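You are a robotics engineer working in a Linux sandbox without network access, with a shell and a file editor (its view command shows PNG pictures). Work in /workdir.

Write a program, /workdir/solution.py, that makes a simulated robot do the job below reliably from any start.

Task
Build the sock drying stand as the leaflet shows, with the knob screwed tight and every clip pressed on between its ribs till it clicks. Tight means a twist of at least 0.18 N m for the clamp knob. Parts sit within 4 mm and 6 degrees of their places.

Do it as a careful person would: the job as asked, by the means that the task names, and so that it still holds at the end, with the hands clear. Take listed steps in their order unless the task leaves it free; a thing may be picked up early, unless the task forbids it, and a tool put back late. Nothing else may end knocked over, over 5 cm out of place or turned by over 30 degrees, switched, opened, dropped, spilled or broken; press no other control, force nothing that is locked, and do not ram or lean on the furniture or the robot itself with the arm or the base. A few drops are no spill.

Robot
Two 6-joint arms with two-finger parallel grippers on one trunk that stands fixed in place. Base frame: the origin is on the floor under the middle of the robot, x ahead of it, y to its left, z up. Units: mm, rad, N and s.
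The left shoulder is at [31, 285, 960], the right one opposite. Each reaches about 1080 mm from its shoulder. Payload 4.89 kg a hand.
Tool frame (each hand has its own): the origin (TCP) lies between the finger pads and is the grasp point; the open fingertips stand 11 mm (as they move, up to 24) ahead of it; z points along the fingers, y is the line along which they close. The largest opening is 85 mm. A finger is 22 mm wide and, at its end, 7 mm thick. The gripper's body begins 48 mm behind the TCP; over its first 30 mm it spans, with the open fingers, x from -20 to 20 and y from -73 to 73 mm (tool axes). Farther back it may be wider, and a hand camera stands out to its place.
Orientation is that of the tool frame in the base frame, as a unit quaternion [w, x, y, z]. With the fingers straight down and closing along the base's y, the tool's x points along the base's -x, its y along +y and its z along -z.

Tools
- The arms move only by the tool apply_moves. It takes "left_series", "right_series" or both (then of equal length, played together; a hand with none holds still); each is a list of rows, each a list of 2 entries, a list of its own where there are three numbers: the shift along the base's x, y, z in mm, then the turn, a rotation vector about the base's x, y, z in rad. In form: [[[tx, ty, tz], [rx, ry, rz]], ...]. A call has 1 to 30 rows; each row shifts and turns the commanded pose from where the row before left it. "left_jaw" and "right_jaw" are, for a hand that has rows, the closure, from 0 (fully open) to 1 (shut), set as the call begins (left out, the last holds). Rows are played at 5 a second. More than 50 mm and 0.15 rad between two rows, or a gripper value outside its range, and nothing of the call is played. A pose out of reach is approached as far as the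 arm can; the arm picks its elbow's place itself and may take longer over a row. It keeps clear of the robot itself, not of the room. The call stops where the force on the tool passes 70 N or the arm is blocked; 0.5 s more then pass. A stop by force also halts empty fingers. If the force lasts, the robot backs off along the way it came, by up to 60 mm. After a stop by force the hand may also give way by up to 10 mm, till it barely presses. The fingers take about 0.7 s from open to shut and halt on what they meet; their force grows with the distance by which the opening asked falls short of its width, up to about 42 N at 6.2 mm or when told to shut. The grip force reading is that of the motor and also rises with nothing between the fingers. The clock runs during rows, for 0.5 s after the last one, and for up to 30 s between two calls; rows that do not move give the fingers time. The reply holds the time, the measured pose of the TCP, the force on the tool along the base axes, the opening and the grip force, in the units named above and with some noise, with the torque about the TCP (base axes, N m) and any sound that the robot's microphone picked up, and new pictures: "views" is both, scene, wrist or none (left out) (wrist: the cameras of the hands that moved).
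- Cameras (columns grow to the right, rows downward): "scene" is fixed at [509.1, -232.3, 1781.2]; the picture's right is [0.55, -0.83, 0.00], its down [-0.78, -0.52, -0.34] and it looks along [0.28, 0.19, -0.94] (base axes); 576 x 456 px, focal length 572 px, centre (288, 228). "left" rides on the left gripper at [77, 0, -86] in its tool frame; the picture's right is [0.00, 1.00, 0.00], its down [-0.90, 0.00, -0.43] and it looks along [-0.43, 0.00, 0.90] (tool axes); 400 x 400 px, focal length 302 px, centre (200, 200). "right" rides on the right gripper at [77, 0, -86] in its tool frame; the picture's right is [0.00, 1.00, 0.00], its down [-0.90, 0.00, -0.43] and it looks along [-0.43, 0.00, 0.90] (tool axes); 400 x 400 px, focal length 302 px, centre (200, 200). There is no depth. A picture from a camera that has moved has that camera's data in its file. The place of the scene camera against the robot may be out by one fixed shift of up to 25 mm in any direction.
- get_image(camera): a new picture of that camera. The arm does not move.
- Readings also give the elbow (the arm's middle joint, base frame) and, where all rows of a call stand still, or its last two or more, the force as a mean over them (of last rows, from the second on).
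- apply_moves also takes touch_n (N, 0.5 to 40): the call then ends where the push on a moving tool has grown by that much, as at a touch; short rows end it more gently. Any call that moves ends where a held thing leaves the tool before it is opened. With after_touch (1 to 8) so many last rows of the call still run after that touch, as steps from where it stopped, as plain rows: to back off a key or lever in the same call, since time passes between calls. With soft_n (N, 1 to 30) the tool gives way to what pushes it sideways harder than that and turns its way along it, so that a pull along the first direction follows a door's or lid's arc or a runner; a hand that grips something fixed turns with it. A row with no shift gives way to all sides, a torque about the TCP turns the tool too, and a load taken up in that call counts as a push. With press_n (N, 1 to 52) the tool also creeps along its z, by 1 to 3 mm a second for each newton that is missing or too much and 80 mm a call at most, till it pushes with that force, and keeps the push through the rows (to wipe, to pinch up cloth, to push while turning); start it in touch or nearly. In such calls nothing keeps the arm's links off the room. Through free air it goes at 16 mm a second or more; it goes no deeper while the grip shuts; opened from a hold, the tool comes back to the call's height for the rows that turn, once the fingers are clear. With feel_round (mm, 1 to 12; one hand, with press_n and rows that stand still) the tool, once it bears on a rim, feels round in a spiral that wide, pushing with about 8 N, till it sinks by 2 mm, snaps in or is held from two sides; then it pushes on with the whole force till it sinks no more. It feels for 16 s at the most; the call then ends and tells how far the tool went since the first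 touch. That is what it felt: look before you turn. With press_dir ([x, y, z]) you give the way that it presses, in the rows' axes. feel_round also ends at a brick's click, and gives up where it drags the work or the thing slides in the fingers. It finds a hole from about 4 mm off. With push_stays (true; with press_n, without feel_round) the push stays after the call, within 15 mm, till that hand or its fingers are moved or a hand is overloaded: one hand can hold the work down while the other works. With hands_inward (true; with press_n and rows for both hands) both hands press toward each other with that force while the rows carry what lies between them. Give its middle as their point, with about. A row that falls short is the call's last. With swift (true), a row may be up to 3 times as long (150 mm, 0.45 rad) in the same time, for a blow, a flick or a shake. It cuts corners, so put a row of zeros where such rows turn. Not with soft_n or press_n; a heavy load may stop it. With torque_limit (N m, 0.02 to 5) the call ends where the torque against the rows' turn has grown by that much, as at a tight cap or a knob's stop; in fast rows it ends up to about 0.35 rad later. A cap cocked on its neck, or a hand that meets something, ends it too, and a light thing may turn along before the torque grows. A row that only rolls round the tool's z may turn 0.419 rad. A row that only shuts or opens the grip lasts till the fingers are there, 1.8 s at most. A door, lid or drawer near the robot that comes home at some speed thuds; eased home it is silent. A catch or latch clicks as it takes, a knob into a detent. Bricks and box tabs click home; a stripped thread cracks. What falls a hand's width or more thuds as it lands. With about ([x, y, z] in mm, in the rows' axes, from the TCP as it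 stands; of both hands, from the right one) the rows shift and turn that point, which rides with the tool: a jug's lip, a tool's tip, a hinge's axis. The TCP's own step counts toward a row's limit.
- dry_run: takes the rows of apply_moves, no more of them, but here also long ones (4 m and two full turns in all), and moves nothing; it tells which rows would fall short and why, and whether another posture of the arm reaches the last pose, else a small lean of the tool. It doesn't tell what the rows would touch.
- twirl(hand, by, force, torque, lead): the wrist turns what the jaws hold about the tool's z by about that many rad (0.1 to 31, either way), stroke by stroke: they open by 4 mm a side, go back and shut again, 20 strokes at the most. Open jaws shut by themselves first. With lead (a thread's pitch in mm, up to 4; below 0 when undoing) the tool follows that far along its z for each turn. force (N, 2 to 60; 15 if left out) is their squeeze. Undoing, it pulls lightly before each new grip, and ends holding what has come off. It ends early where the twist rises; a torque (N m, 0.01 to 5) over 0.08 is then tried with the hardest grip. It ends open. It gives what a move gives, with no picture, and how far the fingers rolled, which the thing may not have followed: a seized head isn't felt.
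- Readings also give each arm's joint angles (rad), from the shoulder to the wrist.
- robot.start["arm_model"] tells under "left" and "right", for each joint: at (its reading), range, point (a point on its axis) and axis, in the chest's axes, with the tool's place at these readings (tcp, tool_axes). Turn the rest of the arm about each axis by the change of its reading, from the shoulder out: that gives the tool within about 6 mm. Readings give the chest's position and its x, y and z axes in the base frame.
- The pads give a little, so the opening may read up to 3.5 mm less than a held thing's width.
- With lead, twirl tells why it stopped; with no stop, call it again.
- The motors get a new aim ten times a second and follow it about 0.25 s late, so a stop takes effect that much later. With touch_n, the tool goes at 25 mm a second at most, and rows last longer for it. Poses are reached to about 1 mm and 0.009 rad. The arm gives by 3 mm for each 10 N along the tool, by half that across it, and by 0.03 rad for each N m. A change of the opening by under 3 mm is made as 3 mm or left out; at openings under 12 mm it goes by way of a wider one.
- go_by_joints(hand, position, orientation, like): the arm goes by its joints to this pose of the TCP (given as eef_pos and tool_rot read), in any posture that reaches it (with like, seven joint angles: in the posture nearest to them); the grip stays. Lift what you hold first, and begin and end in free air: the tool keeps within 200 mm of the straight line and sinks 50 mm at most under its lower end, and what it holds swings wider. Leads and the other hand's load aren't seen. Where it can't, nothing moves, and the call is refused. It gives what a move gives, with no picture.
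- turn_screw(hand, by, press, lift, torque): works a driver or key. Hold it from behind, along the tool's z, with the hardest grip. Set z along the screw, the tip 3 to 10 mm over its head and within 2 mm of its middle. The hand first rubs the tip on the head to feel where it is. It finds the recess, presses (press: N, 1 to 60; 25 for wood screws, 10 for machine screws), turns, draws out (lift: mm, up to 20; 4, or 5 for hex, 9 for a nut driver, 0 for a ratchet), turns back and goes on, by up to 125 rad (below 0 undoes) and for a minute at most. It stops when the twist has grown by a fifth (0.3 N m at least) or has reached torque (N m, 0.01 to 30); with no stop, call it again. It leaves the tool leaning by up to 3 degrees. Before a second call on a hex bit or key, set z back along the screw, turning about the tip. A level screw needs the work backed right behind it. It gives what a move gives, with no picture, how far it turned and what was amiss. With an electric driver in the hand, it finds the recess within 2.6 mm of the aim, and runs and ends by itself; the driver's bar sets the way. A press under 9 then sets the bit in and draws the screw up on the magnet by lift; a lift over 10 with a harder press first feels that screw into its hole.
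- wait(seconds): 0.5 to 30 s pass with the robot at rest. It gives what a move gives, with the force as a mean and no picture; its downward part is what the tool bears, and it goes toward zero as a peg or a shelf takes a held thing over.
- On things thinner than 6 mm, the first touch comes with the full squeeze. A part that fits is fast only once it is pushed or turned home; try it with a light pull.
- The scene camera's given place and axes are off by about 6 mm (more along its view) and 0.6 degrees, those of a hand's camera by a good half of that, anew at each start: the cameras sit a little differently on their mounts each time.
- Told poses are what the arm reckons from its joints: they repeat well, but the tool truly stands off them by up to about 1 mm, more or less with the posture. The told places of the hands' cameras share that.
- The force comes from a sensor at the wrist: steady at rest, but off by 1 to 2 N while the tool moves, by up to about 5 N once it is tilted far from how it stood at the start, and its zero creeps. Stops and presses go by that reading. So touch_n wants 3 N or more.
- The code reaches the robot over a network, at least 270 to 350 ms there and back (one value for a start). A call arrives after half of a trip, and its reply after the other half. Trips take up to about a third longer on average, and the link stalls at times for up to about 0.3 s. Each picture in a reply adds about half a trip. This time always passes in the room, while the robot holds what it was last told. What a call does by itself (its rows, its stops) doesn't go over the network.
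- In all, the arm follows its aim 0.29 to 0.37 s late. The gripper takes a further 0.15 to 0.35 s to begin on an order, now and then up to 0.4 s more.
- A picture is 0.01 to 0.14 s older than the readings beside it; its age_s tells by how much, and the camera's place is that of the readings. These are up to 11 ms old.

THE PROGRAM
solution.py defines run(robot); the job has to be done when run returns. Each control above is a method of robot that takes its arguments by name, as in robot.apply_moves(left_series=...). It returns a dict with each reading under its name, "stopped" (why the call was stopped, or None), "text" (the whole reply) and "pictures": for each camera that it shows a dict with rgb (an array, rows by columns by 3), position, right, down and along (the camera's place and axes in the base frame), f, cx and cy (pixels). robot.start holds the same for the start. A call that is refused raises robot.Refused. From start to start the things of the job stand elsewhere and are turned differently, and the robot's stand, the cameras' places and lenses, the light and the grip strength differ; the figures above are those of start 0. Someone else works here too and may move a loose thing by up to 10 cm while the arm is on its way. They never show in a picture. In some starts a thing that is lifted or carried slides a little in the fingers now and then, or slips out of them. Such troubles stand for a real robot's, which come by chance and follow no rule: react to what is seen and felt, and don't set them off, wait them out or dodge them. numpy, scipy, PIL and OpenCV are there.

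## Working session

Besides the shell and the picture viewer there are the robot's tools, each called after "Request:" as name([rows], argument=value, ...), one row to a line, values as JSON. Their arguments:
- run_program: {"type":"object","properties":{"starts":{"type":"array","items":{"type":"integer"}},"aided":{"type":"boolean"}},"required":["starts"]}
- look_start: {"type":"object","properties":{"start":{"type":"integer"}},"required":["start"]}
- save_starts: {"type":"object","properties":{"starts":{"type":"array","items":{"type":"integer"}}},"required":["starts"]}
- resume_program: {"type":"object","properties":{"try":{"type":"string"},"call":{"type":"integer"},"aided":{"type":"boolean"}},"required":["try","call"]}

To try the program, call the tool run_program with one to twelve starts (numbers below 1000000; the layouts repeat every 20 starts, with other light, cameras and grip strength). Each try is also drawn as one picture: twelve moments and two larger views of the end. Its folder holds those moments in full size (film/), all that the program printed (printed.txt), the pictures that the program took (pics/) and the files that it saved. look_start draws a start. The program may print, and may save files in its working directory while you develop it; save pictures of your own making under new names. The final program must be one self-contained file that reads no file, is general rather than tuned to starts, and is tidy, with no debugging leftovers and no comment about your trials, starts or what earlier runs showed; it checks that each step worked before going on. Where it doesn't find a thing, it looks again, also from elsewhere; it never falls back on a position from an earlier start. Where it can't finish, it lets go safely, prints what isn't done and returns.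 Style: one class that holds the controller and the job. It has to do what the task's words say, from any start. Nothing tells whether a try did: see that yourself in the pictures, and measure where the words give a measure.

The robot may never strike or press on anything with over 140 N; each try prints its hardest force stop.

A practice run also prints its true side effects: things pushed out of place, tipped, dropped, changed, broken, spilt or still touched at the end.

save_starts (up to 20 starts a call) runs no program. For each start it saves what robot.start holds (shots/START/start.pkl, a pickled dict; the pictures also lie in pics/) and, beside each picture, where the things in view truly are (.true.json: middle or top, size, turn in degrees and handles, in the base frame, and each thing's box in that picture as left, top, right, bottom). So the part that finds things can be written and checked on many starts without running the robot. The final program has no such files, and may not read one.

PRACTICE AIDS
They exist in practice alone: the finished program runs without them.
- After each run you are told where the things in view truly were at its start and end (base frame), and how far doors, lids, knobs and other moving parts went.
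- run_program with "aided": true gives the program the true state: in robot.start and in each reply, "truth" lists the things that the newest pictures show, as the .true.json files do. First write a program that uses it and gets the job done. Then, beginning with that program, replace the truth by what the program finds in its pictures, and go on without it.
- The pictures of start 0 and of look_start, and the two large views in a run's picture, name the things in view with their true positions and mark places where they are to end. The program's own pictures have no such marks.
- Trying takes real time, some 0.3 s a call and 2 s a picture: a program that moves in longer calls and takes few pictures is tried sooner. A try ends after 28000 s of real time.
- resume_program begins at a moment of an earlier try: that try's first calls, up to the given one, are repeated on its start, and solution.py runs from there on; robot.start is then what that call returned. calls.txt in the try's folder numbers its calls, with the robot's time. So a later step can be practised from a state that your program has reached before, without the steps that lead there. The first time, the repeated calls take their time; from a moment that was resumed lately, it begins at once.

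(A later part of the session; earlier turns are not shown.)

```bash
cd /workdir && cat src/d_job.py | sed -n 420,951p
```

```text
    def meetings(kind, giver, grasp, taker, take, places, costs, things):
        """Free poses of a part at which the two hands hold it from above, each from its own side."""
        first, second = grasp.pose[:3, 2], take.pose[:3, 2]
        upright = tool_axes(-Z, giver.mirror[1] * Y) @ tool_axes(unit(first + second), unit(first - second)).T
        headings = (0, 0.35, -0.35, 0.7, -0.7)
        poses = np.array([pose(place - rotation @ SHAPES[kind].middle, rotation) for heading in headings
                          for rotation in [turn(heading * Z) @ upright] for place in places])
        giving, taking = solve(giver, poses @ grasp.pose, 2 * SPARE), solve(taker, poses @ take.pose, 2 * SPARE)
        costs = np.add.outer(np.abs(headings), costs).ravel() + 0 * (giving + taking)[:, 0]
        for k in np.argsort(costs)[:min(60, np.isfinite(costs).sum())]:
            held = things + [make_thing(kind, poses[k])]
            givers, takers = body(giver, giving[k], grasp.width), body(taker, taking[k], take.width)
            if clearance(np.hstack([givers, takers]), things, None, CRUISE)[0] > 2 * FREE and all(
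                    way_out(arm, tool, -tool[:3, 2], 48, held, width + SLACK, None, other[0]) is not None
                    for arm, tool, width, other in ((giver, poses[k] @ grasp.pose, grasp.width, takers),
                                                    (taker, poses[k] @ take.pose, take.width, givers))):
                yield poses[k]

    def awkwardness(self, points):
        """What it costs to have a part at these points: far off, near the table's front, or near the stand."""
        reach = np.min([apart(points, arm.base) for arm in self.arms], 0)
        return (5 * ramp(reach, 760, 1060) + 2 * ramp(points[..., 0] - self.area[0][0], 140, 40)
                + 12 * ramp(apart(points, self.site[:3, 3]), 250, 50))

    def free_spots(self, part):
        """The (cost, point) of roomy places among the parts, near this one and in easy reach."""
        low, high = self.area
        points = box(np.arange(low[0] + 40, high[0] - 40, 15), np.arange(low[1] + 30, high[1] - 30, 15), (TABLE + 8,))
        room = np.min([distance_to(thing, points) for thing in without(self.things, part)] + [self.off_track(points)]
                      + [apart(points, point) - 30 for point in self.shunned], 0)
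        costs = 3 * ramp(room, part.shape.radius + 50, 20) + self.awkwardness(points) + apart(points, middle_of(part)) / 400
        costs[room < 25] = np.inf
        spots = []
        while len(spots) < 24 and costs.min() < np.inf:
            spots.append((costs.min() + self.whim(), points[costs.argmin()] * (1, 1, 0)))
            costs[apart(points, spots[-1][1]) < 40] = np.inf
        return spots

    def plan_set_down(self, part, picks, suits=None):
        """One of these grasps, and a place on the table for the part that suits what is to follow."""
        kind, things = part.kind, without(self.things, part)
        future = things + finished_stand(self.site)
        targets = [(cost + 3 * rank, shifted(pose(rotation=k * 30 * DEGREE * Z) @ way.poses[0], point))
                   for cost, point in self.free_spots(part) for rank, way in SET_DOWN[kind] for k in range(12)]
        poses = np.array([at for _, at in targets]).reshape(-1, 4, 4)
        options = []
        for cost, arm, grasp, start in picks:
            tools = poses @ grasp.pose
            costs = ([more for more, _ in targets] + 3 * (1 + tools[:, 2, 2])
                     + 0.3 * np.abs(solve(arm, tools, SPARE) - start).max(1))
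            usable = np.nonzero(np.isfinite(costs) & (tools[:, 2, 2] < -0.45))[0]
            if len(usable) and (arm.part or station(arm, kind, part.pose, grasp, things)):
                options += [(cost + costs[k], arm, grasp, k) for k in usable]
        refused = set()
        for cost, arm, grasp, k in by_cost(options)[:1500]:
            at = poses[k]
            corners = placed(at, part.shape.corners)[:, :2]
            if k in refused or (corners < self.area[0]).any() or (corners > self.area[1]).any():
                continue
            points = placed(at, part_points(kind))
            if min([distance_to(thing, points).min() for thing in things] + [self.off_track(points).min()]) < 10:
                refused.add(k)
            elif station(arm, kind, at, grasp, future):
                if not suits or suits(part, at):
                    return Record(cost=cost, part=part, arm=arm, grasp=grasp, meeting=None, seat=None, spot=at)
                refused.add(k)
        return None

    def plan_rake(self, part, suits=None):
        """A way to draw a part that no grasp gets at to where one may, or to a place that is sure to suit."""
        things, middle = without(self.things, part), middle_of(part)
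        options = [(hook.cost + apart(middle, arm.base) / 50 + 3 * self.awkwardness(middle + length * hook.pull)
                    - length / 50 + self.whim(), arm, hook, length)
                   for arm in self.arms for hook in hooks(part, arm.base) if hook.whole or not suits
                   for length in (45, 75, 110)]
        for cost, arm, hook, length in by_cost(options):
            tool, shifts = part.pose @ hook.pose, np.linspace(0, length * hook.pull, 8)
            joints, points = solve(arm, [shifted(tool, shift) for shift in shifts], STRETCHED), hook.points + shifts[:, None]
            if np.isnan(joints).any() or repeats(tool, self.in_vain) or points[-1, :, 0].min() < self.area[0][0]:
                continue
            gaps = np.min([distance_to(thing, points.reshape(-1, 3)) for thing in things], 0).reshape(8, -1).min(1)
            if gaps.min() > min(gaps[0], 0) - 1 and clearance(body(arm, joints, 0), things).min() > 2:
                back = way_out(arm, tool, -tool[:3, 2], 48, self.things, 0)
                if back is not None and (not suits or suits(part, shifted(part.pose, 0.85 * shifts[-1]))):
                    return Record(cost=cost, part=part, arm=arm, hook=hook, back=back, shift=shifts[-1])
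        return None

    def plan(self, kind):
        """The next move towards seating a part of this kind, by the simplest means that there is."""
        def one_step_left(part, at):
            return self.plan_direct(part, at) or (kind == "arm" and self.plan_handover(part, at))

        def within_grasp(part, at):
            return any(station(arm, kind, at, grasp, without(self.things, part))
                       for _, arm, grasp, _ in by_cost(self.picks(part, at)))

        parts = self.loose(kind)
        neighbours = [thing for thing in without(self.loose(), *parts)
                      if any(distance_to(thing, [middle_of(part)])[0] < 110 for part in parts)]
        means = ((parts, lambda part: self.plan_direct(part, part.pose)),
                 (parts * (kind == "arm"), lambda part: self.plan_handover(part, part.pose)),
                 (parts, lambda part: self.plan_set_down(part, self.picks(part, part.pose), one_step_left)),
                 (parts * (kind != "arm"), lambda part: self.plan_handover(part, part.pose)),
                 (parts, lambda part: self.plan_set_down(part, self.picks(part, part.pose))),
                 (parts, lambda part: self.plan_rake(part, within_grasp)),
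                 ([part for part in parts if not self.picks(part, part.pose)], self.plan_rake),
                 (neighbours, lambda part: self.plan_set_down(part, self.picks(part, part.pose))),
                 (parts, self.plan_rake))
        for candidates, planner in means:
            plans = list(filter(None, map(planner, candidates)))
            if plans:
                return min(plans, key=lambda plan: plan.cost)
        self.lose(*parts)
        raise RuntimeError(f"no hand can get at the {kind}")

    def off_track(self, points, site=None):
        """How far points lie from the track along which the foot has yet to slide."""
        start, end = self.foot.pose[:3, 3], (self.site if site is None else site)[:3, 3]
        return np.min([apart(points, point) for point in np.linspace(start, end, 12)], 0) - 85

    def choose_site(self):
        """Picks a place for the stand that both hands reach all round, with the fewest parts to clear away."""
        foot = self.foot.pose
        outlines = [(thing.kind in SEATS, placed(thing.pose, part_points(thing.kind)))
                    for thing in without(self.things, self.foot)]
        options = []
        for point in box(np.arange(0, 101, 15) + max(self.area[0][0] + 75, 715), np.arange(-90, 61, 15), (TABLE,)):
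            cost = max(apart(point, arm.base) - 810 + 30 * arm.mirror[1] for arm in self.arms) / 20
            for movable, points in outlines:
                track = self.off_track(points, pose(point)).min()
                cost += (max(track < 12, ramp(apart(points.mean(0), point), 210, 130)) if movable else 20 * (track < 15))
            options.append((cost, point))
        _, point = by_cost(options)[0]
        turned = (SITE_HEADING - heading_of(foot) + QUARTER / 2) % QUARTER - QUARTER / 2
        self.site = pose(point, (heading_of(foot) + turned) * Z)

    def out_of_the_way(self, part, at):
        """Whether a part in this pose is off the foot's track, and can be taken from beside the stand."""
        if self.off_track(placed(at, part_points(part.kind))).min() < 10:
            return False
        fixed = finished_stand(self.site) + self.of_kind("leaflet", "batten", "wall")
        return (part.kind in ("pole", "hub") or apart(placed(at, part.shape.middle), self.site[:3, 3]) > 260
                or any(station(arm, part.kind, at, grasp, fixed)
                       for _, arm, grasp, _ in by_cost(self.picks(part, at)) if grasp.final or grasp.cost < 1.3))

    # ------------------------------------------------------------------------ handling

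    def reach_in(self, arm, part, tool):
        """Lines the hand up behind a pose at a part and feels its way there.  Gives where it began."""
        behind = shifted(tool, -tool[:3, 2] * norm((tool - arm.tool)[:3, 3]))
        if np.isnan(solve(arm, [behind, tool])).any():
            raise RuntimeError(f"the {part.kind} lies out of reach")
        self.feel_along(arm, behind, tool)
        return behind

    def take(self, arm, part, grasp):
        """From a pose behind it, closes the fingers on a part."""
        tool = part.pose @ grasp.pose
        behind = self.reach_in(arm, part, tool)
        if norm((arm.tool - tool)[:3, 3]) < 3:
            self.move(arm, opening=0)
            least, most = dict(foot=(-3.5, 7), arm=(-1.3, 1.3)).get(part.kind, (-3.5, 2.5))
            if least < arm.opening - grasp.width < most:
                offset = (inverse(tool) @ arm.tool)[:3, 3] * (1, 0, 1)
                arm.part, arm.grasp = part, Record(pose=grasp.pose @ pose(offset), width=grasp.width)
                part.clicked = False
                return
            self.in_vain.append(part.pose)
            self.move(arm, opening=grasp.width + SLACK)
        self.in_vain.append(tool)
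        self.move(arm, straight(arm.tool, behind, 25))
        if not self.other(arm).part:
            self.doubt(tool[:3, 3], 45)
            self.lose(part)
        raise RuntimeError(f"the fingers did not get the {part.kind}")

    def release(self, arm):
        """Lets go and draws back along the fingers.  Gives the view from there."""
        opening, arm.part = arm.grasp.width + SLACK, None
        direction = -arm.tool[:3, 2]
        back = way_out(arm, arm.tool, direction, 48, self.things, opening, None, self.spheres(self.other(arm)), 0)
        way = straight(arm.tool, shifted(arm.tool, 60 * direction) if back is None else back, 20)
        self.move(arm, opening=opening)
        return self.move(arm, way, still=2, look=True)

    def carry_out(self, plan):
        """Picks a part up, hands it over if need be, and seats it or sets it down."""
        arm, part = plan.arm, plan.part
        if part.kind == "pole" and plan.seat:
            self.see_socket(arm if plan.meeting is None else self.other(arm))
        stops = station(arm, part.kind, part.pose, plan.grasp, without(self.things, part))
        if not stops:
            raise RuntimeError(f"the way to the {part.kind} is barred")
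        self.use(arm)
        before = part.pose
        self.see_lying(self.travel(arm, stops.back, plan.grasp.width + SLACK), part)
        if rows_needed([before, part.pose])[0] > 0.2:
            stops = station(arm, part.kind, part.pose, plan.grasp, without(self.things, part))
            if not stops:
                return
        self.take(arm, part, plan.grasp)
        lead = stops.above
        if plan.meeting is not None:
            arm, lead = self.hand_over(arm, plan, lead), None
        if plan.seat:
            self.seat_part(arm, plan.seat, lead)
        else:
            self.set_down(arm, plan.spot, lead)

    def rake(self, plan):
        arm, part = plan.arm, plan.part
        self.use(arm)
        self.see_lying(self.travel(arm, plan.back, 0), part)
        tool = part.pose @ plan.hook.pose
        self.reach_in(arm, part, tool)
        self.feel_along(arm, shifted(arm.tool, plan.shift))
        self.in_vain.append(tool)    # unless the part has gone along, and so needs another hook anyway
        self.displace(part, pose((arm.tool - tool)[:3, 3] * (0.7, 0.7, 0)))
        self.lose(part)
        self.back_off(arm, upward=True)

    def hand_over(self, giver, plan, lead):
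        """Passes a part to the other hand, and gives that hand."""
        part, taker = giver.part, self.other(giver)
        self.see_held(self.travel(giver, plan.meeting @ giver.grasp.pose, lead=lead), giver)
        tool, opening = part.pose @ plan.take.pose, plan.take.width + SLACK
        back = way_out(taker, tool, -tool[:3, 2], 48, self.things, opening, None, self.spheres(giver), 0)
        if back is None:
            raise RuntimeError("the hands cannot meet")
        view = self.travel(taker, back, opening)
        if giver.opening < giver.grasp.width - 5:
            giver.part = None
            self.lose(part)
            raise RuntimeError(f"the {part.kind} slipped out of the hand")
        hiding = [Record(shape=gripper_shape(round(giver.opening)), pose=giver.tool)]
        if not matches(self.refit(view, part, OFFERED, part.pose, hiding=hiding)):
            self.refit(view, part, SWUNG, between_pads(giver), SLIDES + SWINGS, hiding)
        giver.grasp.pose = inverse(part.pose) @ giver.tool
        self.take(taker, part, plan.take)
        self.release(giver)
        self.use(taker)
        return taker

    def set_down(self, arm, at, lead=None):
        part = arm.part
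        stops = station(arm, part.kind, at, arm.grasp, without(self.things, part))
        rise = (stops.above - at @ arm.grasp.pose)[:3, 3] if stops else 70 * Z
        self.see_held(self.travel(arm, shifted(at @ arm.grasp.pose, rise), lead=lead), arm)
        tool = at @ arm.grasp.pose
        if self.feel_along(arm, shifted(tool, rise), shifted(tool, -3 * Z)) > 12 and len(self.shunned) < 8:
            self.shunned.append(at[:3, 3])
            self.move(arm, straight(arm.tool, shifted(tool, rise), 25))
            self.lose(*[thing for thing in without(self.loose(), part) if distance_to(thing, [at[:3, 3]])[0] < 80])
            raise RuntimeError(f"something lies where the {part.kind} was to go")
        view = self.release(arm)
        part.pose = at
        self.see_lying(view, part)

    def seat_part(self, arm, option, lead):
        """Puts the held part into its seat, lets go, and looks whether it sits there."""
        part, where = arm.part, SEATS[arm.part.kind]
        for again in (False, True):
            at = seat_pose(part.kind, option.base, option.place)
            stops = seat_station(arm, part.kind, at, arm.grasp, without(self.things, part))
            if not stops:
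                raise RuntimeError(f"the {part.kind} sits askew in the hand")
            view = self.travel(arm, stops.above, lead=lead)
            self.see_held(view, arm, again)
            if not self.see_stand(view):
                self.lose(self.foot)
                raise RuntimeError("the stand is not where it was")
            tool, lead = seat_pose(part.kind, option.base, option.place) @ arm.grasp.pose, None
            if rows_needed([at @ arm.grasp.pose, tool])[0] > 0.8:    # the stand has shifted
                continue
            if self.push_home(arm, tool) and (part.kind not in CLIPS or self.click_on(arm, option.base)):
                break
            self.ease_off(arm)
            lead = shifted(arm.tool, ((tool - arm.tool)[2, 3] + where.entry + 14) * Z)
            if self.feel_along(arm, lead) > 14 + where.rim * (part.kind in CLIPS):
                break    # a light pull does not lift it, so it may be home after all
        else:
            self.squared = False
            raise RuntimeError(f"the {part.kind} does not go into its seat")
        view = self.release(arm)
        part.pose, part.base = option.base.pose @ option.place, option.base
        self.see_stand(view)
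        if not (part.clicked or self.shows_seated(view, part)):
            part.base = None
            self.lose(part)
            raise RuntimeError(f"the {part.kind} did not stay in its seat")

    def push_home(self, arm, tool):
        """Lowers the held part into its seat.  Tells whether it went all the way.

        Each time that it meets the rim instead, it is tried where the seat then most likely is.
        """
        kind, where, start = arm.part.kind, SEATS[arm.part.kind], (tool @ inverse(arm.grasp.pose))[:3, 3]
        offsets, odds = search_odds(tool, (0.1, 2) if kind in CLIPS else (1.7, 1.1))
        allowed, rim, spot = 3.5 if kind == "knob" else 7, where.rim, tool
        self.move(arm, straight(arm.tool, shifted(tool, (where.entry + 6) * Z), 15), still=2)
        self.feel_along(arm, shifted(tool, (rim + 2) * Z), step=4)
        rows = []
        for _ in range(int(14 / where.window ** 2) + 2):
            height = (arm.tool - tool)[2, 3]
            if rows or height > rim + 4:
                window = where.window if height < where.rim + 10 else 2.5
                odds *= 1 - 0.8 * np.exp(-(apart(offsets, arm.part.pose[:3, 3] - start) / window) ** 2)
                spot = shifted(tool, offsets.reshape(-1, 3)[cv2.GaussianBlur(odds, (0, 0), 2.8 * window).argmax()])
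                rim = max(rim, height) if height < where.rim + 10 else rim
                height = max(rim, height) + 4
                rows = [shifted(arm.tool, (height - (arm.tool - tool)[2, 3]) * Z), shifted(spot, height * Z)]
            rows += [shifted(spot, z * Z) for z in (*np.arange(height, height - 8, -1.5), *np.arange(height - 9, -7, -3))]
            self.move(arm, rows, touch_n=4.5)
            if (arm.tool - tool)[2, 3] < rim - 4:
                if (arm.tool - tool)[2, 3] > allowed + rim - where.rim and kind not in CLIPS:
                    self.press(arm, 12)
                    self.move(arm)
                return (arm.tool - tool)[2, 3] < allowed + rim - where.rim or kind in CLIPS
        return False

    def press(self, arm, force):
        if not arm.part.clicked:
            self.move(arm, still=5, press_n=force, press_dir=[0, 0, -1])

    def ease_off(self, arm, lift=0.0):
        """Takes the push off the held part, and lifts it by so much."""
        push = max(self.reply[f"{arm.name}_contact_force"][2], 0)
        self.move(arm, [shifted(arm.tool, (push / STIFFNESS + lift) * Z)])

    def click_on(self, arm, base):
        """Presses the held clip on.  Without a click it may stand on a rib, so it is tried beside that place."""
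        clip, origin, outward = arm.part, arm.tool[:3, 3], base.pose[:3, 0]
        self.press(arm, 20)
        for force, nudge in zip((20, 20, *[32] * 6), (2.2, -2.2, 0, 4.4, 2.2, -2.2, -4.4, 6.6)):
            if not clip.clicked:
                self.ease_off(arm, 3)
            if not clip.clicked:
                self.move(arm, [shifted(arm.tool, (origin + nudge * outward - arm.tool[:3, 3]) * (1, 1, 0))])
                self.press(arm, force)
        return clip.clicked

    def slide_foot(self):
        """Draws the foot by its socket to the stand's site, and works it square between the fingers."""
        foot = self.foot
        things = without(self.things, foot)
        for _, arm, grasp, _ in by_cost(self.picks(foot, foot.pose)):
            start, end = foot.pose @ grasp.pose, self.site @ grasp.pose
            joints, opening = solve(arm, straight(start, end, 20), SPARE), grasp.width + SLACK
            back = way_out(arm, start, -start[:3, 2], 72, self.things, opening)
            if back is not None and np.isfinite(joints).all() and clearance(body(arm, joints, opening), things).min() > 5:
                break
        else:
            raise RuntimeError("no hand can slide the foot")
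        self.use(arm)
        self.see_lying(self.travel(arm, back, opening), foot)
        self.take(arm, foot, grasp)
        end = self.site @ arm.grasp.pose
        self.move(arm, straight(arm.tool, end, 14))
        for _ in range(3):
            self.move(arm, [end @ pose(y * Y) for y in (5, 10, 10, 3, -3, -10, -10, -5, 0)], still=2)
            if arm.opening < grasp.width + 0.4:
                break
        self.squared = arm.opening < grasp.width + 0.9 or self.setbacks > 3
        view = self.release(arm)
        foot.pose = pose(foot.pose[:3, 3] * (1, 1, 0) + TABLE * Z, heading_of(foot.pose) * Z)
        if not self.squared:
            raise RuntimeError("the foot sits askew in the hand")
        self.see_lying(view, foot, SQUARED)

    def tighten(self):
        """Screws the knob down stroke by stroke, till it resists with the twist that is wanted."""
        knob = self.of_kind("knob")[0]
        arm = min(self.arms, key=lambda arm: apart(arm.base, knob.pose[:3, 3]) - 30 * (arm is self.busy))
        grasp = next(grasp for grasp in grasps("knob", np.eye(4), -np.inf) if grasp.final)
        tools = [pose(knob.pose[:3, 3] + 4.5 * Z, k * QUARTER * Z) @ grasp.pose for k in range(4)]
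        tool, joints = min(zip(tools, solve(arm, tools)), key=lambda pair: np.nan_to_num(abs(pair[1][5]), nan=9))
        tool, opening = tool @ pose(rotation=(-SWING - arm.mirror[1] * joints[5]) * Z), grasp.width + SLACK
        self.use(arm)
        self.travel(arm, shifted(tool, 45 * Z), opening, look=False)
        if self.feel_along(arm, tool) > 3:
            raise RuntimeError("the fingers do not get round the knob")
        for _ in range(10):
            idle = self.reply[f"{arm.name}_wrist_torque"][2]
            self.move(arm, opening=0)
            if abs(arm.opening - grasp.width) > 6:
                break
            sink = -Z * min(PITCH * SWING / np.pi, (inverse(knob.base.pose) @ knob.pose)[2, 3] - 216)
            tool, knob.pose = shifted(tool, sink), shifted(knob.pose, sink)
            self.tight = self.stroke(arm, tool, idle)
            if self.tight:
                break
            self.move(arm, opening=opening)
            self.roll(arm, tool, -2 * SWING, ROW_ROLL)
        arm.grasp = grasp
        view = self.release(arm)
        if not self.tight:
            raise RuntimeError("the knob does not get tight")
        self.square_up(knob)
        self.see_stand(view)

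    def roll(self, arm, tool, by, step, **options):
        """Rolls the wrist, at most to the end of a stroke that began at tool.  Gives how far it went."""
        start = arm.mirror[1] * arm.joints[5]
        end = np.clip(start + by, -SWING, SWING)
        angles = np.linspace(start, end, int(abs(end - start) / step + 0.999) + 1) + SWING
        self.move(arm, [tool @ pose(rotation=angle * Z) for angle in angles], **options)
        return arm.mirror[1] * arm.joints[5] - start

    def stroke(self, arm, tool, idle):
        """Turns the gripped knob by one stroke, in small steps near the thread's end or after a stop.

        Tells whether it then holds the twist, with the hand at rest.
        """
        twist, small_steps = 0.0, 0
        for _ in range(45):
            if arm.mirror[1] * arm.joints[5] > SWING - 0.1:
                break
            free_run, before = 2 * np.pi * THREAD / PITCH - 1.5 - self.screwed, twist
            gently = small_steps > 0 or twist > 0.1 or free_run < 0.3
            if gently:
                self.screwed += self.roll(arm, tool, 0.13 if twist > 0.05 else 0.26, 0.13, still=2)
            else:
                self.screwed += self.roll(arm, tool, free_run, ROW_ROLL, torque_limit=TIGHT)
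            twist = self.reply[f"{arm.name}_wrist_torque"][2] - idle
            if gently and self.screwed > 25 and (twist > TIGHT or 0.21 < twist < before + 0.02):
                return True
            small_steps = 2 if self.reply["stopped"] else small_steps - 1
        return False

    def square_up(self, knob):
        """The tight knob has pressed the hub and the arms level."""
        for part in self.built(*PLAY):
            height = PLAY[part.kind][0]
            level = pose(placed(part.pose, height * Z) - height * Z, heading_of(part.pose) * Z)
            self.displace(part, level @ inverse(part.pose))
        knob.pose = knob.base.pose @ pose(216 * Z)

    def inspect(self):
        """Looks the finished stand over from above; a clip that is gone has to be found again."""
        view = self.look_at(middle_of(self.of_kind("hub")[0]), 250)
        if view and self.see_stand(view):
            for clip in self.of_kind(*CLIPS):
                if not self.shows_seated(view, clip):
                    clip.base = None
                    self.lose(clip)
        self.inspected = not self.lost

    # ------------------------------------------------------------------------ the course of the job

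    def step(self):
        """Does the next thing that is due.  Tells whether there was any."""
        holder = next((arm for arm in self.arms if arm.part), None)
        due = [kind for kind in SEATS if self.loose(kind)]
        if self.area is None:
            self.survey()
        elif holder:
            self.put_away(holder)
        elif self.lost:
            self.search()
        elif self.site is None:
            self.choose_site()
        elif "pole" in due and self.clear_site():
            pass
        elif not self.tight and set(due) <= set(CLIPS):
            self.tighten()
        elif due:
            plan = self.plan(due[0])
            (self.rake if hasattr(plan, "hook") else self.carry_out)(plan)
        elif not self.inspected:
            self.inspect()
        else:
            return False
        return True

    def clear_site(self):
        """Moves one part out of the way, or else the foot to its site.  Tells whether there was need."""
        parts = [part for part in self.loose() if not self.out_of_the_way(part, part.pose)]
        plans = [self.plan_set_down(part, self.picks(part, part.pose), self.out_of_the_way) for part in parts]
        if any(plans):
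            self.carry_out(min(filter(None, plans), key=lambda plan: plan.cost))
            return True
        if not self.squared or apart(self.foot.pose[:3, 3], self.site[:3, 3]) > 10:
            self.slide_foot()
            return True
        return False

    def put_away(self, arm):
        """Frees a hand of the part that a setback has left in it."""
        plan = arm.part is not self.foot and self.plan_set_down(arm.part, [(0, arm, arm.grasp, arm.joints)])
        if plan:
            self.use(arm)
            self.set_down(arm, plan.spot)
            self.lose(plan.part)    # it may have been mistaken, so it is looked at afresh
        else:
            self.let_go(arm)

    def let_go(self, arm):
        """Lowers a held part till something bears it, and opens the hand."""
        part = arm.part
        self.feel_along(arm, shifted(arm.tool, (TABLE - 3 - placed(part.pose, part.shape.corners)[:, 2].min()) * Z))
        self.release(arm)
        self.lose(part)

    def attempt(self, action, *arguments):
        """Gives an action's result, or counts a setback and gives True."""
        try:
            return action(*arguments)
        except Exception as trouble:
            print(f"Setback: {trouble}.")
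            self.setbacks += 1
            return True

    def build(self):
        for _ in range(MOST_STEPS):
            setbacks = self.setbacks
            if not self.attempt(self.step) or self.setbacks >= MOST_SETBACKS:
                break
            for arm in self.arms * (self.setbacks > setbacks):
                self.attempt(self.back_off, arm)
        for arm in self.arms:
            if arm.part:
                self.attempt(self.let_go, arm)
            self.attempt(self.back_off, arm)
            self.attempt(self.park, arm)
        undone = [f"{missing} x {kind}" for kind in SEATS
                  if (missing := COUNTS[kind] - len(self.built(kind)))]
        undone += ["the knob is not tight"] * (not self.tight)
        print("Not done: " + ", ".join(undone) + "." if undone else "The stand is built.")


def run(robot):
    StandBuilder(robot).build()
```

```bash
cd /workdir && cat src/c_plan.py | sed -n 175,358p
```

```text
    for _ in range(500):
        previous, way = dijkstra(lengths, indices=0, return_predecessors=True)[1], [1]
        while way[0] > 0:
            way.insert(0, previous[way[0]])
        if way[0] < 0:
            break
        legs = list(zip(way, way[1:]))
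        barred = next((leg for leg in sorted(legs, key=min) if not free(*leg)), None)
        if not barred:
            return list(forward(arm, np.vstack([joint_way(arm, postures[a], postures[b]) for a, b in legs]))[0])
        lengths[barred] = np.inf
    return None


def way_out(arm, tool, direction, least, things, opening, load=None, other=None, spare=STRETCHED):
    """The nearest pose in free air, least or more along a straight line that the hand can follow."""
    other = arm.neighbour if other is None else other
    for lengths in np.arange(0, 324, 12).reshape(3, -1):
        tools = np.array([shifted(tool, length * direction) for length in lengths])
        joints = solve(arm, tools, spare)
        reached = np.isnan(joints[:, 0]).cumsum() == 0
        if not reached[0]:
            return None
        spheres = body(arm, joints[reached], opening, load)
        gaps = clearance(spheres, things, other)
        if lengths[0] == 0:
            needed = min(1, gaps[0] - 1) if load else 1    # a load starts out in touch with what bears it
        for at, length, gap, low in zip(tools, lengths, gaps, clearance(spheres, [], None, CRUISE)):
            if gap < needed:
                return None
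            if length >= least and min(gap, low) > FREE and (
                    load or clearance(body(arm, solve(arm, at), ANY_OPENING), things)[0] > FREE / 2):
                return at
        if not reached[-1]:
            return None
    return None


# ---------------------------------------------------------------------------- grasps and seats

TILTS = np.array([0, 15, -15, 30, -30, 45, -45, 60, -60]) * DEGREE
SWEEPS = [(0, 0, True), (0, 0, False), (0.5, 0, False)] + [    # tilt, its heading from the pull, and if flat side on
    (tilt, k * QUARTER, False) for tilt in (0.78, 1.05) for k in (0, 1, -1, 2)]
SLACK = 18.0               # how much wider than a part the fingers open


def hold(closing, width, bite, beyond, toward=-Z, angles=(0, 180), final=(-1, -1), camera=0 * X,
         limit=np.inf, cost=0.0):
    """One way to hold a part, in its own axes.

    The fingers close on that width with their tips so far beyond the bite point.  They point at
    one of the angles (degrees) from toward, and reach no farther that way than limit.  At the
    final angles, with the camera on that side, the hand can put the part into its seat.
    """
    return Record(**locals())


CLIP_HOLDS = [hold(Y, 21, (0, 0, 46), 9, angles=(0, 95), final=(0, 31), limit=-36),
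              hold(X, 16, (0, 0, 40), 8, cost=1), hold(Z, 53, (0, 0, 26.5), 4, cost=3)]
HOLDS = dict(
    foot=[hold(axis, 32, (0, 0, 31), 10, limit=-15) for axis in (X, Y)],
    pole=[hold(axis, 16, (0, 0, z), 5, angles=angles, final=(40, 61), camera=-Z, cost=(z - 75) / 50 + more)
          for axis in (X, Y) for z in (75, 105, 135) for angles, more in (((0, 52), 0), ((52, 180), 0.6))],
    hub=[hold(axis, 58, (0, 0, 12), 5, final=(0, 31)) for axis in (X, Y)],
    arm=[hold(Y, 12, (28, 0, 7), 4.5, final=(0, 31), camera=-X, limit=-1.5, angles=(0, 70)),
         hold(Y, 12, (80, 0, 7), 4.5, cost=1), hold(Z, 14, (80, 0, 7), 5), hold(Z, 14, (22, 0, 7), 5, cost=1),
         hold(Y, 12, (120, 0, 7), 4.5, cost=3), hold(Z, 14, (131, 0, 7), 5, cost=4),
         hold(X, 8, (0, 0, -8), 4, toward=Z, angles=(40, 50), cost=3)],
    knob=[way for axis in drum(1, (0,), 16)[1:8:2] for way in (
        hold(axis, 34.5, (0, 0, 15), 8, angles=(0, 95), final=(0, 16), limit=-6.5),
        hold(axis, 48, (0, 0, 2), 6, toward=Z, angles=(0, 95), cost=2))],
    blue=CLIP_HOLDS, yellow=CLIP_HOLDS)


def grasps(kind, at, floor):
    """The grasps of a part in a pose that keep the fingers above a floor; their poses are in its axes."""
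    up = at[2, :3]
    for way in HOLDS[kind]:
        if abs(way.closing @ up) > 0.3:
            continue
        down = unit((way.closing @ up) * way.closing - up)
        for tilt in TILTS:
            pointing = turn(tilt * way.closing) @ down
            angle = np.arccos(np.clip(pointing @ way.toward, -1, 1)) / DEGREE
            if not way.angles[0] <= angle <= way.angles[1]:
                continue
            corners = way.bite + way.beyond * pointing + np.outer((11, -11), np.cross(way.closing, pointing))
            corners -= way.toward * max(0, (corners @ way.toward).max() - way.limit)
            corners -= down * max(0, floor + 2.5 - placed(at, corners)[:, 2].min())
            for side in (1, -1):
                axes = tool_axes(pointing, side * way.closing)
                yield Record(pose=pose(corners.mean(0) - fingertip(way.width) * pointing, axes), width=way.width,
                             final=way.final[0] <= angle <= way.final[1] and axes[:, 0] @ way.camera >= 0,
                             cost=way.cost + 2 * tilt ** 2)


def hooks(part, base):
    """Ways to set the shut fingers behind a part and sweep it along, best towards an arm's base.

    Each has the points of the part that will go with the fingers, and tells if those are all.
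    """
    points, home = placed(part.pose, part_points(part.kind)), unit((base - middle_of(part)) * (1, 1, 0))
    low, lengthwise = points[:, 2].min() + 6.5, part.pose[:3, part.shape.half.argmax()] * (1, 1, 0)
    pulls = [turn(swing * Z) @ home for swing in (0, 0.5, -0.5, 1, -1, 1.6, -1.6, 2.5, -2.5)]
    pulls += [unit(lengthwise), -unit(lengthwise)] if norm(lengthwise) > 0.5 else []
    fingers = hand_spheres(0)[hand_spheres(0)[:, 3] < 10]
    for pull, (tilt, lean, flat), share in itertools.product(pulls, SWEEPS, (0.5, 0.13, 0.87)):
        side, toward = np.cross(pull, Z), turn(lean * Z) @ pull
        axes = tool_axes(-np.cos(tilt) * Z - np.sin(tilt) * toward, toward if flat else np.cross(toward, Z))
        across = points @ side - np.interp(share, (0, 1), ((points @ side).min(), (points @ side).max()))
        across -= flat * 16 * (share - 0.5)    # the flat of a finger also draws what it only half covers
        near, centres = np.abs(across) < 16, fingers[:, :3] @ axes.T
        place = ((points[0] - fingertip(0) * axes[:, 2]) @ side - across[0]) * side
        place += (low - (centres[:, 2] - fingers[:, 3]).min()) * Z
        ways = points[:, None] - centres - place
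        meets = np.hypot(ways @ side, ways @ Z) < fingers[:, 3] + 9
        place += ((ways @ pull - fingers[:, 3])[meets].min(initial=1e4) - 3.5) * pull
        whole = share == 0.5 or near.mean() > 0.6
        for roll in (0, np.pi):
            yield Record(pose=inverse(part.pose) @ pose(place, axes @ turn(roll * Z)), pull=pull, whole=whole,
                         points=points if whole else points[near],
                         cost=2 * norm(pull - home) + tilt + abs(lean) + flat + 2 * abs(share - 0.5))


def hands_fit(first, second):
    """Whether two open hands can be at these grasps of one part at the same time."""
    a, b = (hand_spheres(round(grasp.width + SLACK)) for grasp in (first, second))
    return (cdist(placed(first.pose, a[:, :3]), placed(second.pose, b[:, :3])) - a[:, 3:] - b[:, 3]).min() > 2


def seat(base, places, turns, rise, entry, rim, window, aside=0.0):
    """Where a kind goes on the part that bears it, and in how many turns about its own z.

    The hand stops to look at rise above the seat, and so far aside that the held part does not
    hide the other.  The part may first touch at entry.  At rim it passes only if it is within
    about window of the middle.
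    """
    return Record(base=base, rise=rise, entry=entry, rim=rim, window=window, aside=aside,
                  poses=[place @ pose(rotation=2 * np.pi * k / turns * Z) for place in places for k in range(turns)])


THREAD, PITCH = 7.5, 1.25      # how far the knob goes down the stud once the threads meet, and how far a turn
SEATS = dict(
    pole=seat("foot", [pose((0, 0, 12))], 4, 52, 32, 32, 0.7),
    hub=seat("pole", [pose((0, 0, 178))], 4, 71, 53, 23, 0.7, 28),
    arm=seat("hub", [pose(rotation=k * QUARTER * Z) @ pose((20, 0, 24)) for k in range(4)], 1, 50, 20, 20, 1.7, 8),
    knob=seat("pole", [pose((0, 0, 216 + THREAD))], 4, 27, 7.5, 7.5, 0.7, 15),
    blue=seat("arm", [pose((52.4, 0, -34))], 2, 69, 51, 44, 2),
    yellow=seat("arm", [pose((108.4, 0, -34))], 2, 69, 51, 44, 2))
CLIPS = ("blue", "yellow")
COUNTS = dict(foot=1, batten=1, hub=1, pole=1, knob=1, arm=4, blue=4, yellow=4)

# The rests in which a part may be set down, each with the number of regrasps that it then still needs.
SET_DOWN = {kind: list(zip(ranks, RESTS[kind])) for kind, ranks in dict(
    pole=(0,), hub=(0, 1), knob=(0, 2, 1), arm=(1, 1, 0), blue=(0, 1), yellow=(0, 1)).items()}
SITE_HEADING = -13 * DEGREE    # the stand's arms then lie aslant to the reach of both hands

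# The height at which a part pivots in its seat, and the play that it has there.
PLAY = dict(pole=(16, (0.7, 0.7, 1e-3, 0.02, 0.02, 0.03)), hub=(12, (0.3, 0.3, 1e-3, 0.03, 0.03, 0.02)),
            arm=(0, (0.2, 0.2, 1e-3, 1e-3, 0.04, 0.03)))


def seat_pose(kind, base, place):
    """The upright pose over which a part goes down into a seat of a base that may lean."""
    at, entry = base.pose @ place, SEATS[kind].entry
    return pose(placed(at, entry * Z) - entry * Z, heading_of(at) * Z)


def search_odds(tool, spread):
    """A grid of level offsets, and how likely a seat lies at each, for these spreads along a tool's x and y."""
    steps = np.arange(-6, 6.1, 0.25)
    offsets = box(steps, steps, (0,)).reshape(len(steps), -1, 3)
    across = unit(tool[:3, 1] * (1, 1, 0))
    distances = norm(offsets @ np.array([np.cross(across, Z), across]).T / spread, axis=-1)
    return offsets, (1 + distances ** 2 / 4) ** -3


def finished_stand(at):
    """The parts of the whole stand, with its foot in this pose."""
    things = [make_thing("foot", at)]
    for kind, where in SEATS.items():
        places = {tuple(place[:3, 3].round()): place for place in where.poses}.values()
        things += [make_thing(kind, base.pose @ place) for base in things if base.kind == where.base for place in places]
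    return things
```

```bash
cd /workdir && cat my/footer.py; cat my/sh.sh; cat my/lg.py; ls runs | tail -n 14
```

```text
# ============================== development logger (not part of the final program)
import builtins, pickle, time, traceback, sys
import os
_LOG = None
TMAX = 2600
DROP = 0.0 if 'Mock' in globals() else 0.16
import random
def log(*a):
    builtins.print(*a, file=_LOG, flush=True)
def _pz(at):
    return f"{at[:3,3].round(1).tolist()} hd{np.degrees(heading_of(at)):.1f} up{at[2,:3].round(2).tolist()}"
class _Wrap:
    def __init__(s, robot):
        s.r, s.start, s.Refused, s.n, s.replies, s.t = robot, robot.start, robot.Refused, 0, [], 0
        s.cpu = time.process_time(); s.pics = 0; s.truth = None; s.drops = 0; s.dice = random.Random(os.getcwd() + str(robot.start['left_eef_pos']))
    def __getattr__(s, name):
        def call(**k):
            cpu = time.process_time() - s.cpu
            if s.t > TMAX or os.path.exists('/workdir/STOP'): raise KeyboardInterrupt('dev stop')
            h = 'left' if 'left_series' in k else 'right'
            held = s.job.arms[h == 'right'].part
            rows = k.get(h + '_series', ())
            if (held and held.kind != 'foot' and len(rows) > 9 and not k.keys() & {'touch_n', 'press_n', 'torque_limit'}
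                    and s.drops < 7 and s.dice.random() < DROP * (1.5 if held.kind not in CLIPS else 1)):
                cut = s.dice.randrange(3, len(rows) - 3); s.drops += 1
                s.r.apply_moves(**{h + '_series': rows[:cut]})
                s.r.apply_moves(**{h + '_series': rows[cut:cut + 3], h + '_jaw': max(0.0, 1 - (s.job.arms[h == 'right'].opening + 12) / 85)})
                k = {h + '_series': [[[0, 0, 0], [0, 0, 0]]], h + '_jaw': 1.0}; log('** dropped on purpose')
            r = getattr(s.r, name)(**k); s.n += 1
            opts = {a: (round(b, 2) if isinstance(b, float) else b) for a, b in k.items() if 'series' not in a and b != 'none'}
            extra = [l for l in r['text'].split('\n') if l and not l.startswith(('left_', 'right_', 'chest', 'time_s', 'stopped'))]
            log(f"    #{s.n} t{r['time_s']:.1f} cpu{cpu:.1f} {h[0]} n{len(k.get(h+'_series',()))} {opts} p{r[h+'_eef_pos']} F{r[h+'_contact_force']} Tz{r[h+'_wrist_torque'][2]} o{r[h+'_opening']} g{r[h+'_grasp_force']} {(r['stopped'] or '')[:90]} {' | '.join(e[:160] for e in extra)}")
            s.t = r['time_s']
            keep = dict(r); keep['args'] = k; keep['n'] = s.n
            keep['pictures'] = {c: {**p, 'rgb': cv2.imencode('.png', np.asarray(p['rgb'], np.uint8))[1]} for c, p in (r.get('pictures') or {}).items()}
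            if r.get('pictures'):
                s.truth = r.get('truth')
                keep['belief'] = [(t.kind, t.pose.copy(), bool(t.base)) for t in s.job.things]
                keep['mounts'] = {a.name: a.mount for a in s.job.arms}
            pickle.dump(keep, s.file); s.file.flush()
            s.cpu = time.process_time()
            return r
        return call
    def versus(s, thing):
        T = s.truth
        T = T['things'] if isinstance(T, dict) else T
        name = dict(hub='hub', arm='stand arm').get(thing.kind, thing.kind)
        mid = middle_of(thing) if thing.kind != 'arm' else placed(thing.pose, (62, 0, -1.5))
        c = [t for t in T or [] if name in t['name']]
        if not c: return ''
        t = min(c, key=lambda t: norm(mid - t['centre']))
        return f"err{(mid - t['centre']).round(1).tolist()} yaw{np.degrees(np.arctan2(thing.pose[1,0], thing.pose[0,0])):.0f}/{t['yaw']} tilt{np.degrees(np.arccos(np.clip(thing.pose[2,2],-1,1))):.0f}/{t['tilt']}"
def _fmt(x):
    if isinstance(x, Record):
        if hasattr(x, 'kind'): return f"{x.kind}@{x.pose[:3,3].round().tolist()}"
        if hasattr(x, 'share'): return f"fit(n{x.count} s{x.share:.2f} w{x.weakest:.2f})"
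        if hasattr(x, 'mirror'): return x.name
        if hasattr(x, 'hook'): return f"{_fmt(x.part)} {x.arm.name} dir{(x.part.pose@x.hook.pose)[:3,2].round(2).tolist()} shift{x.shift.round().tolist()} n{len(x.hook.points)}"
        if hasattr(x, 'meeting'):
            tool = x.part.pose @ x.grasp.pose
            return (f"plan({_fmt(x.part)} up{x.part.pose[2,:3].round(1).tolist()} {x.arm.name} w{x.grasp.width} dir{tool[:3,2].round(2).tolist()} cost{x.cost:.1f}"
                    + (f" HANDOVER@{x.meeting[:3,3].round().tolist()}" if x.meeting is not None else '')
                    + (f" seat@{x.seat.pose[:3,3].round().tolist()})" if x.seat else f" SETDOWN@{_pz(x.spot)})"))
        return '.'
    if isinstance(x, np.ndarray): return _pz(x) if x.shape == (4, 4) else str(x.round().tolist())
    return str(x)[:40]
def _trace(name, before=True):
    inner = getattr(StandBuilder, name)
    def outer(self, *a, **k):
        if before: log(f"{name} {' '.join(_fmt(x) for x in a if not isinstance(x,(list,tuple)))}")
        r = inner(self, *a, **k)
        if not before:
            th = [x.part if hasattr(x, 'mirror') else x for x in a if isinstance(x, Record) and (hasattr(x, 'kind') or getattr(x, 'part', None))]
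            log(f"  {name} {' '.join(_fmt(x) for x in th)} -> {_fmt(r)} {self.robot.versus(th[0]) if th else ''}")
        return r
    setattr(StandBuilder, name, outer)
for _n in 'survey search carry_out hand_over set_down seat_part slide_foot tighten inspect put_away let_go take rake'.split():
    _trace(_n)
for _n in 'second_look refit see_held fit_seated restore push_home click_on stroke found_seated'.split():
    _trace(_n, False)
_fit = fit
def run(robot, folder='.'):
    global _LOG, print
    _LOG = open(folder + '/log.txt', 'w')
    w = _Wrap(robot); w.file = open(folder + '/replies.pkl', 'wb')
    pickle.dump({k: v for k, v in robot.start.items() if k != 'pictures'}, w.file)
    said = []
    def print(*a):
        if sys.exc_info()[0] not in (None, RuntimeError): log(traceback.format_exc()); a = (*a, 'BUG', traceback.format_exc()[-250:])
        log('!!', *a); said.append(f"{w.t:.0f}s " + ' '.join(map(str, a)))
    w.job = job = StandBuilder(w)
    try:
        job.build()
    except BaseException:
        log(traceback.format_exc()); said.append('CRASH ' + traceback.format_exc()[-300:])
    log('END', w.t, 'site', job.site is not None and _pz(job.site))
    for t in job.things: log('  ', t.kind, _pz(t.pose), bool(t.base))
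    builtins.print(f"{len(said)-1} setbacks; {w.drops} drops;", said[-1], 'calls', w.n, 'cpu', round(time.process_time()))
    return job, said
#!/bin/bash
# sh.sh RUNDIR RANGE : compact lines of a log
sed -n "$2p" $(ls -d /workdir/runs/*_start$1/log.txt | tail -1) | sed 's/ cpu[0-9.]*//; s/ *\(left\|right\) joints allow.*//; s/, /,/g; s/stopped in row/ST/; s/(.* hand): the force.*//; s/.views.: .wrist./V/; s/.\(left\|right\)_jaw.: /j/; s/.touch_n.: 4.5/T/' | cut -c1-${3:-170}; echo
"""lg.py START [from to] [-c]: compact log; -c hides the calls that did nothing special"""
import sys,re,glob
a=[x for x in sys.argv[1:] if not x.startswith('-')]
d=a[0] if '/' in a[0] else sorted([p[:-8] for p in glob.glob(f'/workdir/runs/*_start{a[0]}/log.txt')])[-1]
lo,hi=(int(a[1]),int(a[2])) if len(a)>2 else (0,10**9)
n=0
for l in open(d+'/log.txt'):
    l=l.rstrip()
    m=re.match(r'\s+#(\d+) ',l)
    if m: n=int(m.group(1))
    if not lo<=n<=hi: continue
    if m:
        if '-c' in sys.argv and not re.search('press_n|torque_limit|heard|TOUCH|touch:|left the|block|STOP',l): continue
        if '-x' in sys.argv: continue
        l=re.sub(r'(The )?(left|right)?[^|]*joints allow a turn[^|]*','',l) if '|' in l and 0 else l
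        l=re.sub(r' cpu[\d.]+','',l); l=l.replace("'views': 'wrist'","V").replace("'left_jaw'","j").replace("'right_jaw'","j").replace("'touch_n'","T").replace("'press_dir': [0, 0, -1]","dn").replace("'","").replace(', ',',')
        head,_,tail=l.partition(' g')
        g,_,tail=tail.partition(' ')
        parts=[p.strip() for p in tail.split('|')]
        parts=[re.sub(r'(?i)(the )?\w*\W*\w*.?s? joints allow a turn.*','',p)[:70] for p in parts]
        l=head.strip()+' g'+g+' '+' | '.join(p for p in parts if p)
        l='  '+l
    print(l[:230].replace(', ',','))
017_start335
017_start337
018_start340
018_start341
018_start342
018_start343
018_start344
018_start345
018_start346
018_start347
018_start348
018_start349
018_start350
018_start351
```

```bash
cd /workdir && grep -n "Setback\|DROP\|drop" runs/018_start346/log.txt | cut -c1-200 | head -n 60
```

```text
32:** dropped on purpose
34:!! Setback: the pole slipped out of the hand.
127:!! Setback: the arm did not stay in its seat.
168:!! Setback: the arm slipped out of the hand.
183:** dropped on purpose
185:!! Setback: the arm slipped out of the hand.
234:!! Setback: the arm slipped out of the hand.
474:!! Setback: the blue is not where it was.
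489:!! Setback: the blue slipped out of the hand.
503:!! Setback: the blue is not where it was.
534:!! Setback: the blue slipped out of the hand.
558:!! Setback: the blue is not where it was.
573:** dropped on purpose
575:!! Setback: the blue slipped out of the hand.
586:!! Setback: the blue is not where it was.
624:!! Setback: the blue is not where it was.
651:** dropped on purpose
653:!! Setback: the blue slipped out of the hand.
674:** dropped on purpose
676:!! Setback: the blue slipped out of the hand.
701:!! Setback: the fingers did not get the blue.
732:!! Setback: the fingers did not get the blue.
764:!! Setback: the fingers did not get the blue.
796:!! Setback: the fingers did not get the blue.
820:!! Setback: the hands cannot meet.
835:!! Setback: the hand fell short.
973:** dropped on purpose
975:!! Setback: the yellow slipped out of the hand.
1143:!! Setback: the blue is nowhere to be seen.
```

```bash
cd /workdir && my/sh.sh 346 100,150 190
```

```text
  push_home hub@[715.0,-62.0,930.0] -> True err[-23.6,9.2,-71.3] yaw77/167.0 tilt0/0
    #55 t192.3 l n1 {j0.11} p[714.4,-61.8,956.3] F[0.6,0.4,0.3] Tz0.03 o76.6 g0.0
    #56 t194.5 l n6 {V} p[714.1,-61.7,1016.0] F[0.8,0.5,0.2] Tz-0.02 o76.6 g0.0
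  refit pole@[714.0,-61.0,752.0] -> fit(n288 s0.98 w0.97) err[-0.6,1.4,0.5] yaw-104/-13.0 tilt0/0
  refit hub@[715.0,-62.0,930.0] -> fit(n259 s0.99 w0.98) err[-0.3,1.2,0.0] yaw76/167.0 tilt1/0
  fit_seated hub@[715.0,-62.0,930.0] -> fit(n260 s0.99 w0.98) err[-0.3,1.2,0.0] yaw76/167.0 tilt1/0
carry_out plan(arm@[910.0,339.0,764.0] up[0.0,-0.0,1.0] left w12 dir[0.0,0.0,-1.0] cost1.6 seat@[720.0,-43.0,954.0])
    #57 t199.5 l n18 {V,j0.65} p[904.1,366.4,839.2] F[0.3,0.0,0.7] Tz0.0 o30.4 g0.1
  refit arm@[914.0,339.0,764.0] -> fit(n144 s1.00 w1.00) err[1.6,-0.4,0.5] yaw102/-77.0 tilt0/0
take left arm@[914.0,339.0,764.0] .
    #58 t203.1 l n12 {T} p[907.8,366.3,791.4] F[0.3,0.3,0.3] Tz0.01 o30.4 g0.2
    #59 t204.6 l n1 {j1.0} p[907.9,366.3,791.6] F[0.4,0.6,0.3] Tz0.02 o11.9 g20.4
seat_part left . [904.3,366.1,863.1] hd-77.9 up[-0.0,-0.0,-1.0]
    #60 t208.6 l n15 {V} p[727.9,-8.3,1031.5] F[0.7,0.4,0.4] Tz0.01 o11.9 g19.6
  see_held arm@[721.0,-35.0,1004.0] -> None err[0.0,-0.9,-0.4] yaw76/-103.0 tilt0/0
  refit pole@[714.0,-61.0,752.0] -> fit(n326 s0.95 w0.96) err[-0.0,0.9,0.5] yaw-103/-13.0 tilt1/0
  refit hub@[716.0,-63.0,930.0] -> fit(n325 s0.95 w0.97) err[0.6,0.3,0.0] yaw77/167.0 tilt0/0
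    #61 t210.6 l n4 {} p[726.5,-16.0,1007.9] F[0.3,-0.3,0.2] Tz0.01 o11.9 g19.7
    #62 t212.2 l n3 {T} p[727.6,-16.0,1003.9] F[0.7,0.0,-0.1] Tz0.01 o11.9 g19.9
    #63 t215.7 l n14 {T} p[726.0,-16.3,981.6] F[0.4,0.1,0.6] Tz0.0 o11.9 g20.3 ST 13 
  push_home arm@[720.0,-43.0,954.0] -> True err[-2.1,-9.0,-50.4] yaw77/-103.0 tilt0/0
    #64 t217.2 l n1 {j0.65} p[725.9,-16.3,981.6] F[0.5,0.1,0.4] Tz0.0 o30.4 g0.1
    #65 t219.2 l n5 {V} p[726.1,-16.4,1029.5] F[1.1,0.2,-0.2] Tz0.0 o30.4 g0.0
  refit pole@[714.0,-62.0,752.0] -> fit(n440 s0.71 w0.49) err[-0.2,0.7,0.5] yaw-103/-13.0 tilt0/0
  refit hub@[715.0,-63.0,930.0] -> fit(n441 s0.72 w0.50) err[0.5,0.5,0.0] yaw76/167.0 tilt1/0
  refit arm@[720.0,-43.0,954.0] -> fit(n159 s0.04 w0.04) err[-56.3,-103.6,204.8] yaw76/73.0 tilt1/90
  fit_seated arm@[720.0,-43.0,954.0] -> fit(n158 s0.07 w0.03) err[-56.3,-103.6,204.8] yaw76/73.0 tilt1/90
!! Setback: the arm did not stay in its seat.
search 
    #66 t221.9 l n7 {V,j0.0} p[735.3,17.9,1121.7] F[0.4,-0.1,-0.2] Tz0.0 o85.0 g0.0
  refit pole@[714.0,-62.0,752.0] -> fit(n220 s0.95 w0.94) err[-1.4,0.3,0.5] yaw-104/-13.0 tilt0/0
  refit hub@[714.0,-63.0,930.0] -> fit(n220 s0.94 w0.93) err[-1.4,-0.2,0.0] yaw76/167.0 tilt1/0
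  fit_seated arm@[718.0,-44.0,954.0] -> fit(n131 s0.24 w0.24) err[-58.0,-104.4,205.4] yaw76/73.0 tilt1/90
  found_seated arm@[720.0,-43.0,954.0] -> False err[-56.3,-103.6,204.8] yaw76/73.0 tilt1/90
    #67 t224.3 l n6 {V,j0.0} p[734.5,17.5,962.3] F[0.4,-0.4,0.3] Tz0.0 o85.0 g0.2
    #68 t226.9 l n5 {V,j0.0} p[791.1,119.7,956.0] F[-0.2,0.4,-0.9] Tz0.0 o84.7 g0.1
    #69 t230.6 l n10 {V,j0.0} p[711.4,151.7,869.6] F[0.8,0.7,0.7] Tz-0.07 o84.7 g0.1
  second_look arm@[770.0,62.0,746.0] -> [768.4,62.7,746.0] hd72.0 up[0.0,-1.0,0.0] err[-1.0,-0.9,0.0] yaw72/73.0 tilt90/90
  restore arm@[768.0,63.0,746.0] -> None err[-2.0,0.2,0.0] yaw72/73.0 tilt90/90
carry_out plan(arm@[840.0,451.0,764.0] up[-0.0,0.0,1.0] left w12 dir[0.0,0.0,-1.0] cost1.9 seat@[709.0,-82.0,954.0])
    #70 t235.1 l n13 {V,j0.65} p[846.2,423.6,839.0] F[0.1,-0.4,0.0] Tz0.0 o30.1 g0.1
  refit arm@[841.0,453.0,764.0] -> fit(n160 s0.99 w0.95) err[-1.1,2.6,0.5] yaw-78/-77.0 tilt0/0
take left arm@[841.0,453.0,764.0] .
    #71 t238.7 l n12 {T} p[846.2,425.8,791.8] F[0.8,0.7,0.4] Tz0.02 o30.1 g0.1
    #72 t240.4 l n1 {j1.0} p[846.2,425.8,790.7] F[0.9,0.4,0.3] Tz0.02 o11.9 g20.0
seat_part left . [846.1,423.5,863.1] hd102.1 up[-0.0,0.0,-1.0]
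    #73 t245.5 l n20 {V} p[701.7,-117.0,1031.1] F[0.6,-0.1,0.1] Tz0.0 o11.9 g19.7
  see_held arm@[707.0,-91.0,1004.0] -> None err[-0.4,2.3,0.1] yaw-104/-104.0 tilt0/0
  refit pole@[714.0,-62.0,752.0] -> fit(n328 s0.88 w0.91) err[-0.3,2.1,0.5] yaw-104/-13.0 tilt1/0
  refit hub@[715.0,-60.0,930.0] -> fit(n328 s0.89 w0.93) err[0.5,2.9,-0.0] yaw76/167.0 tilt1/0
    #74 t247.5 l n4 {} p[704.8,-105.8,1007.5] F[0.3,0.4,0.2] Tz-0.01 o11.9 g19.4
```

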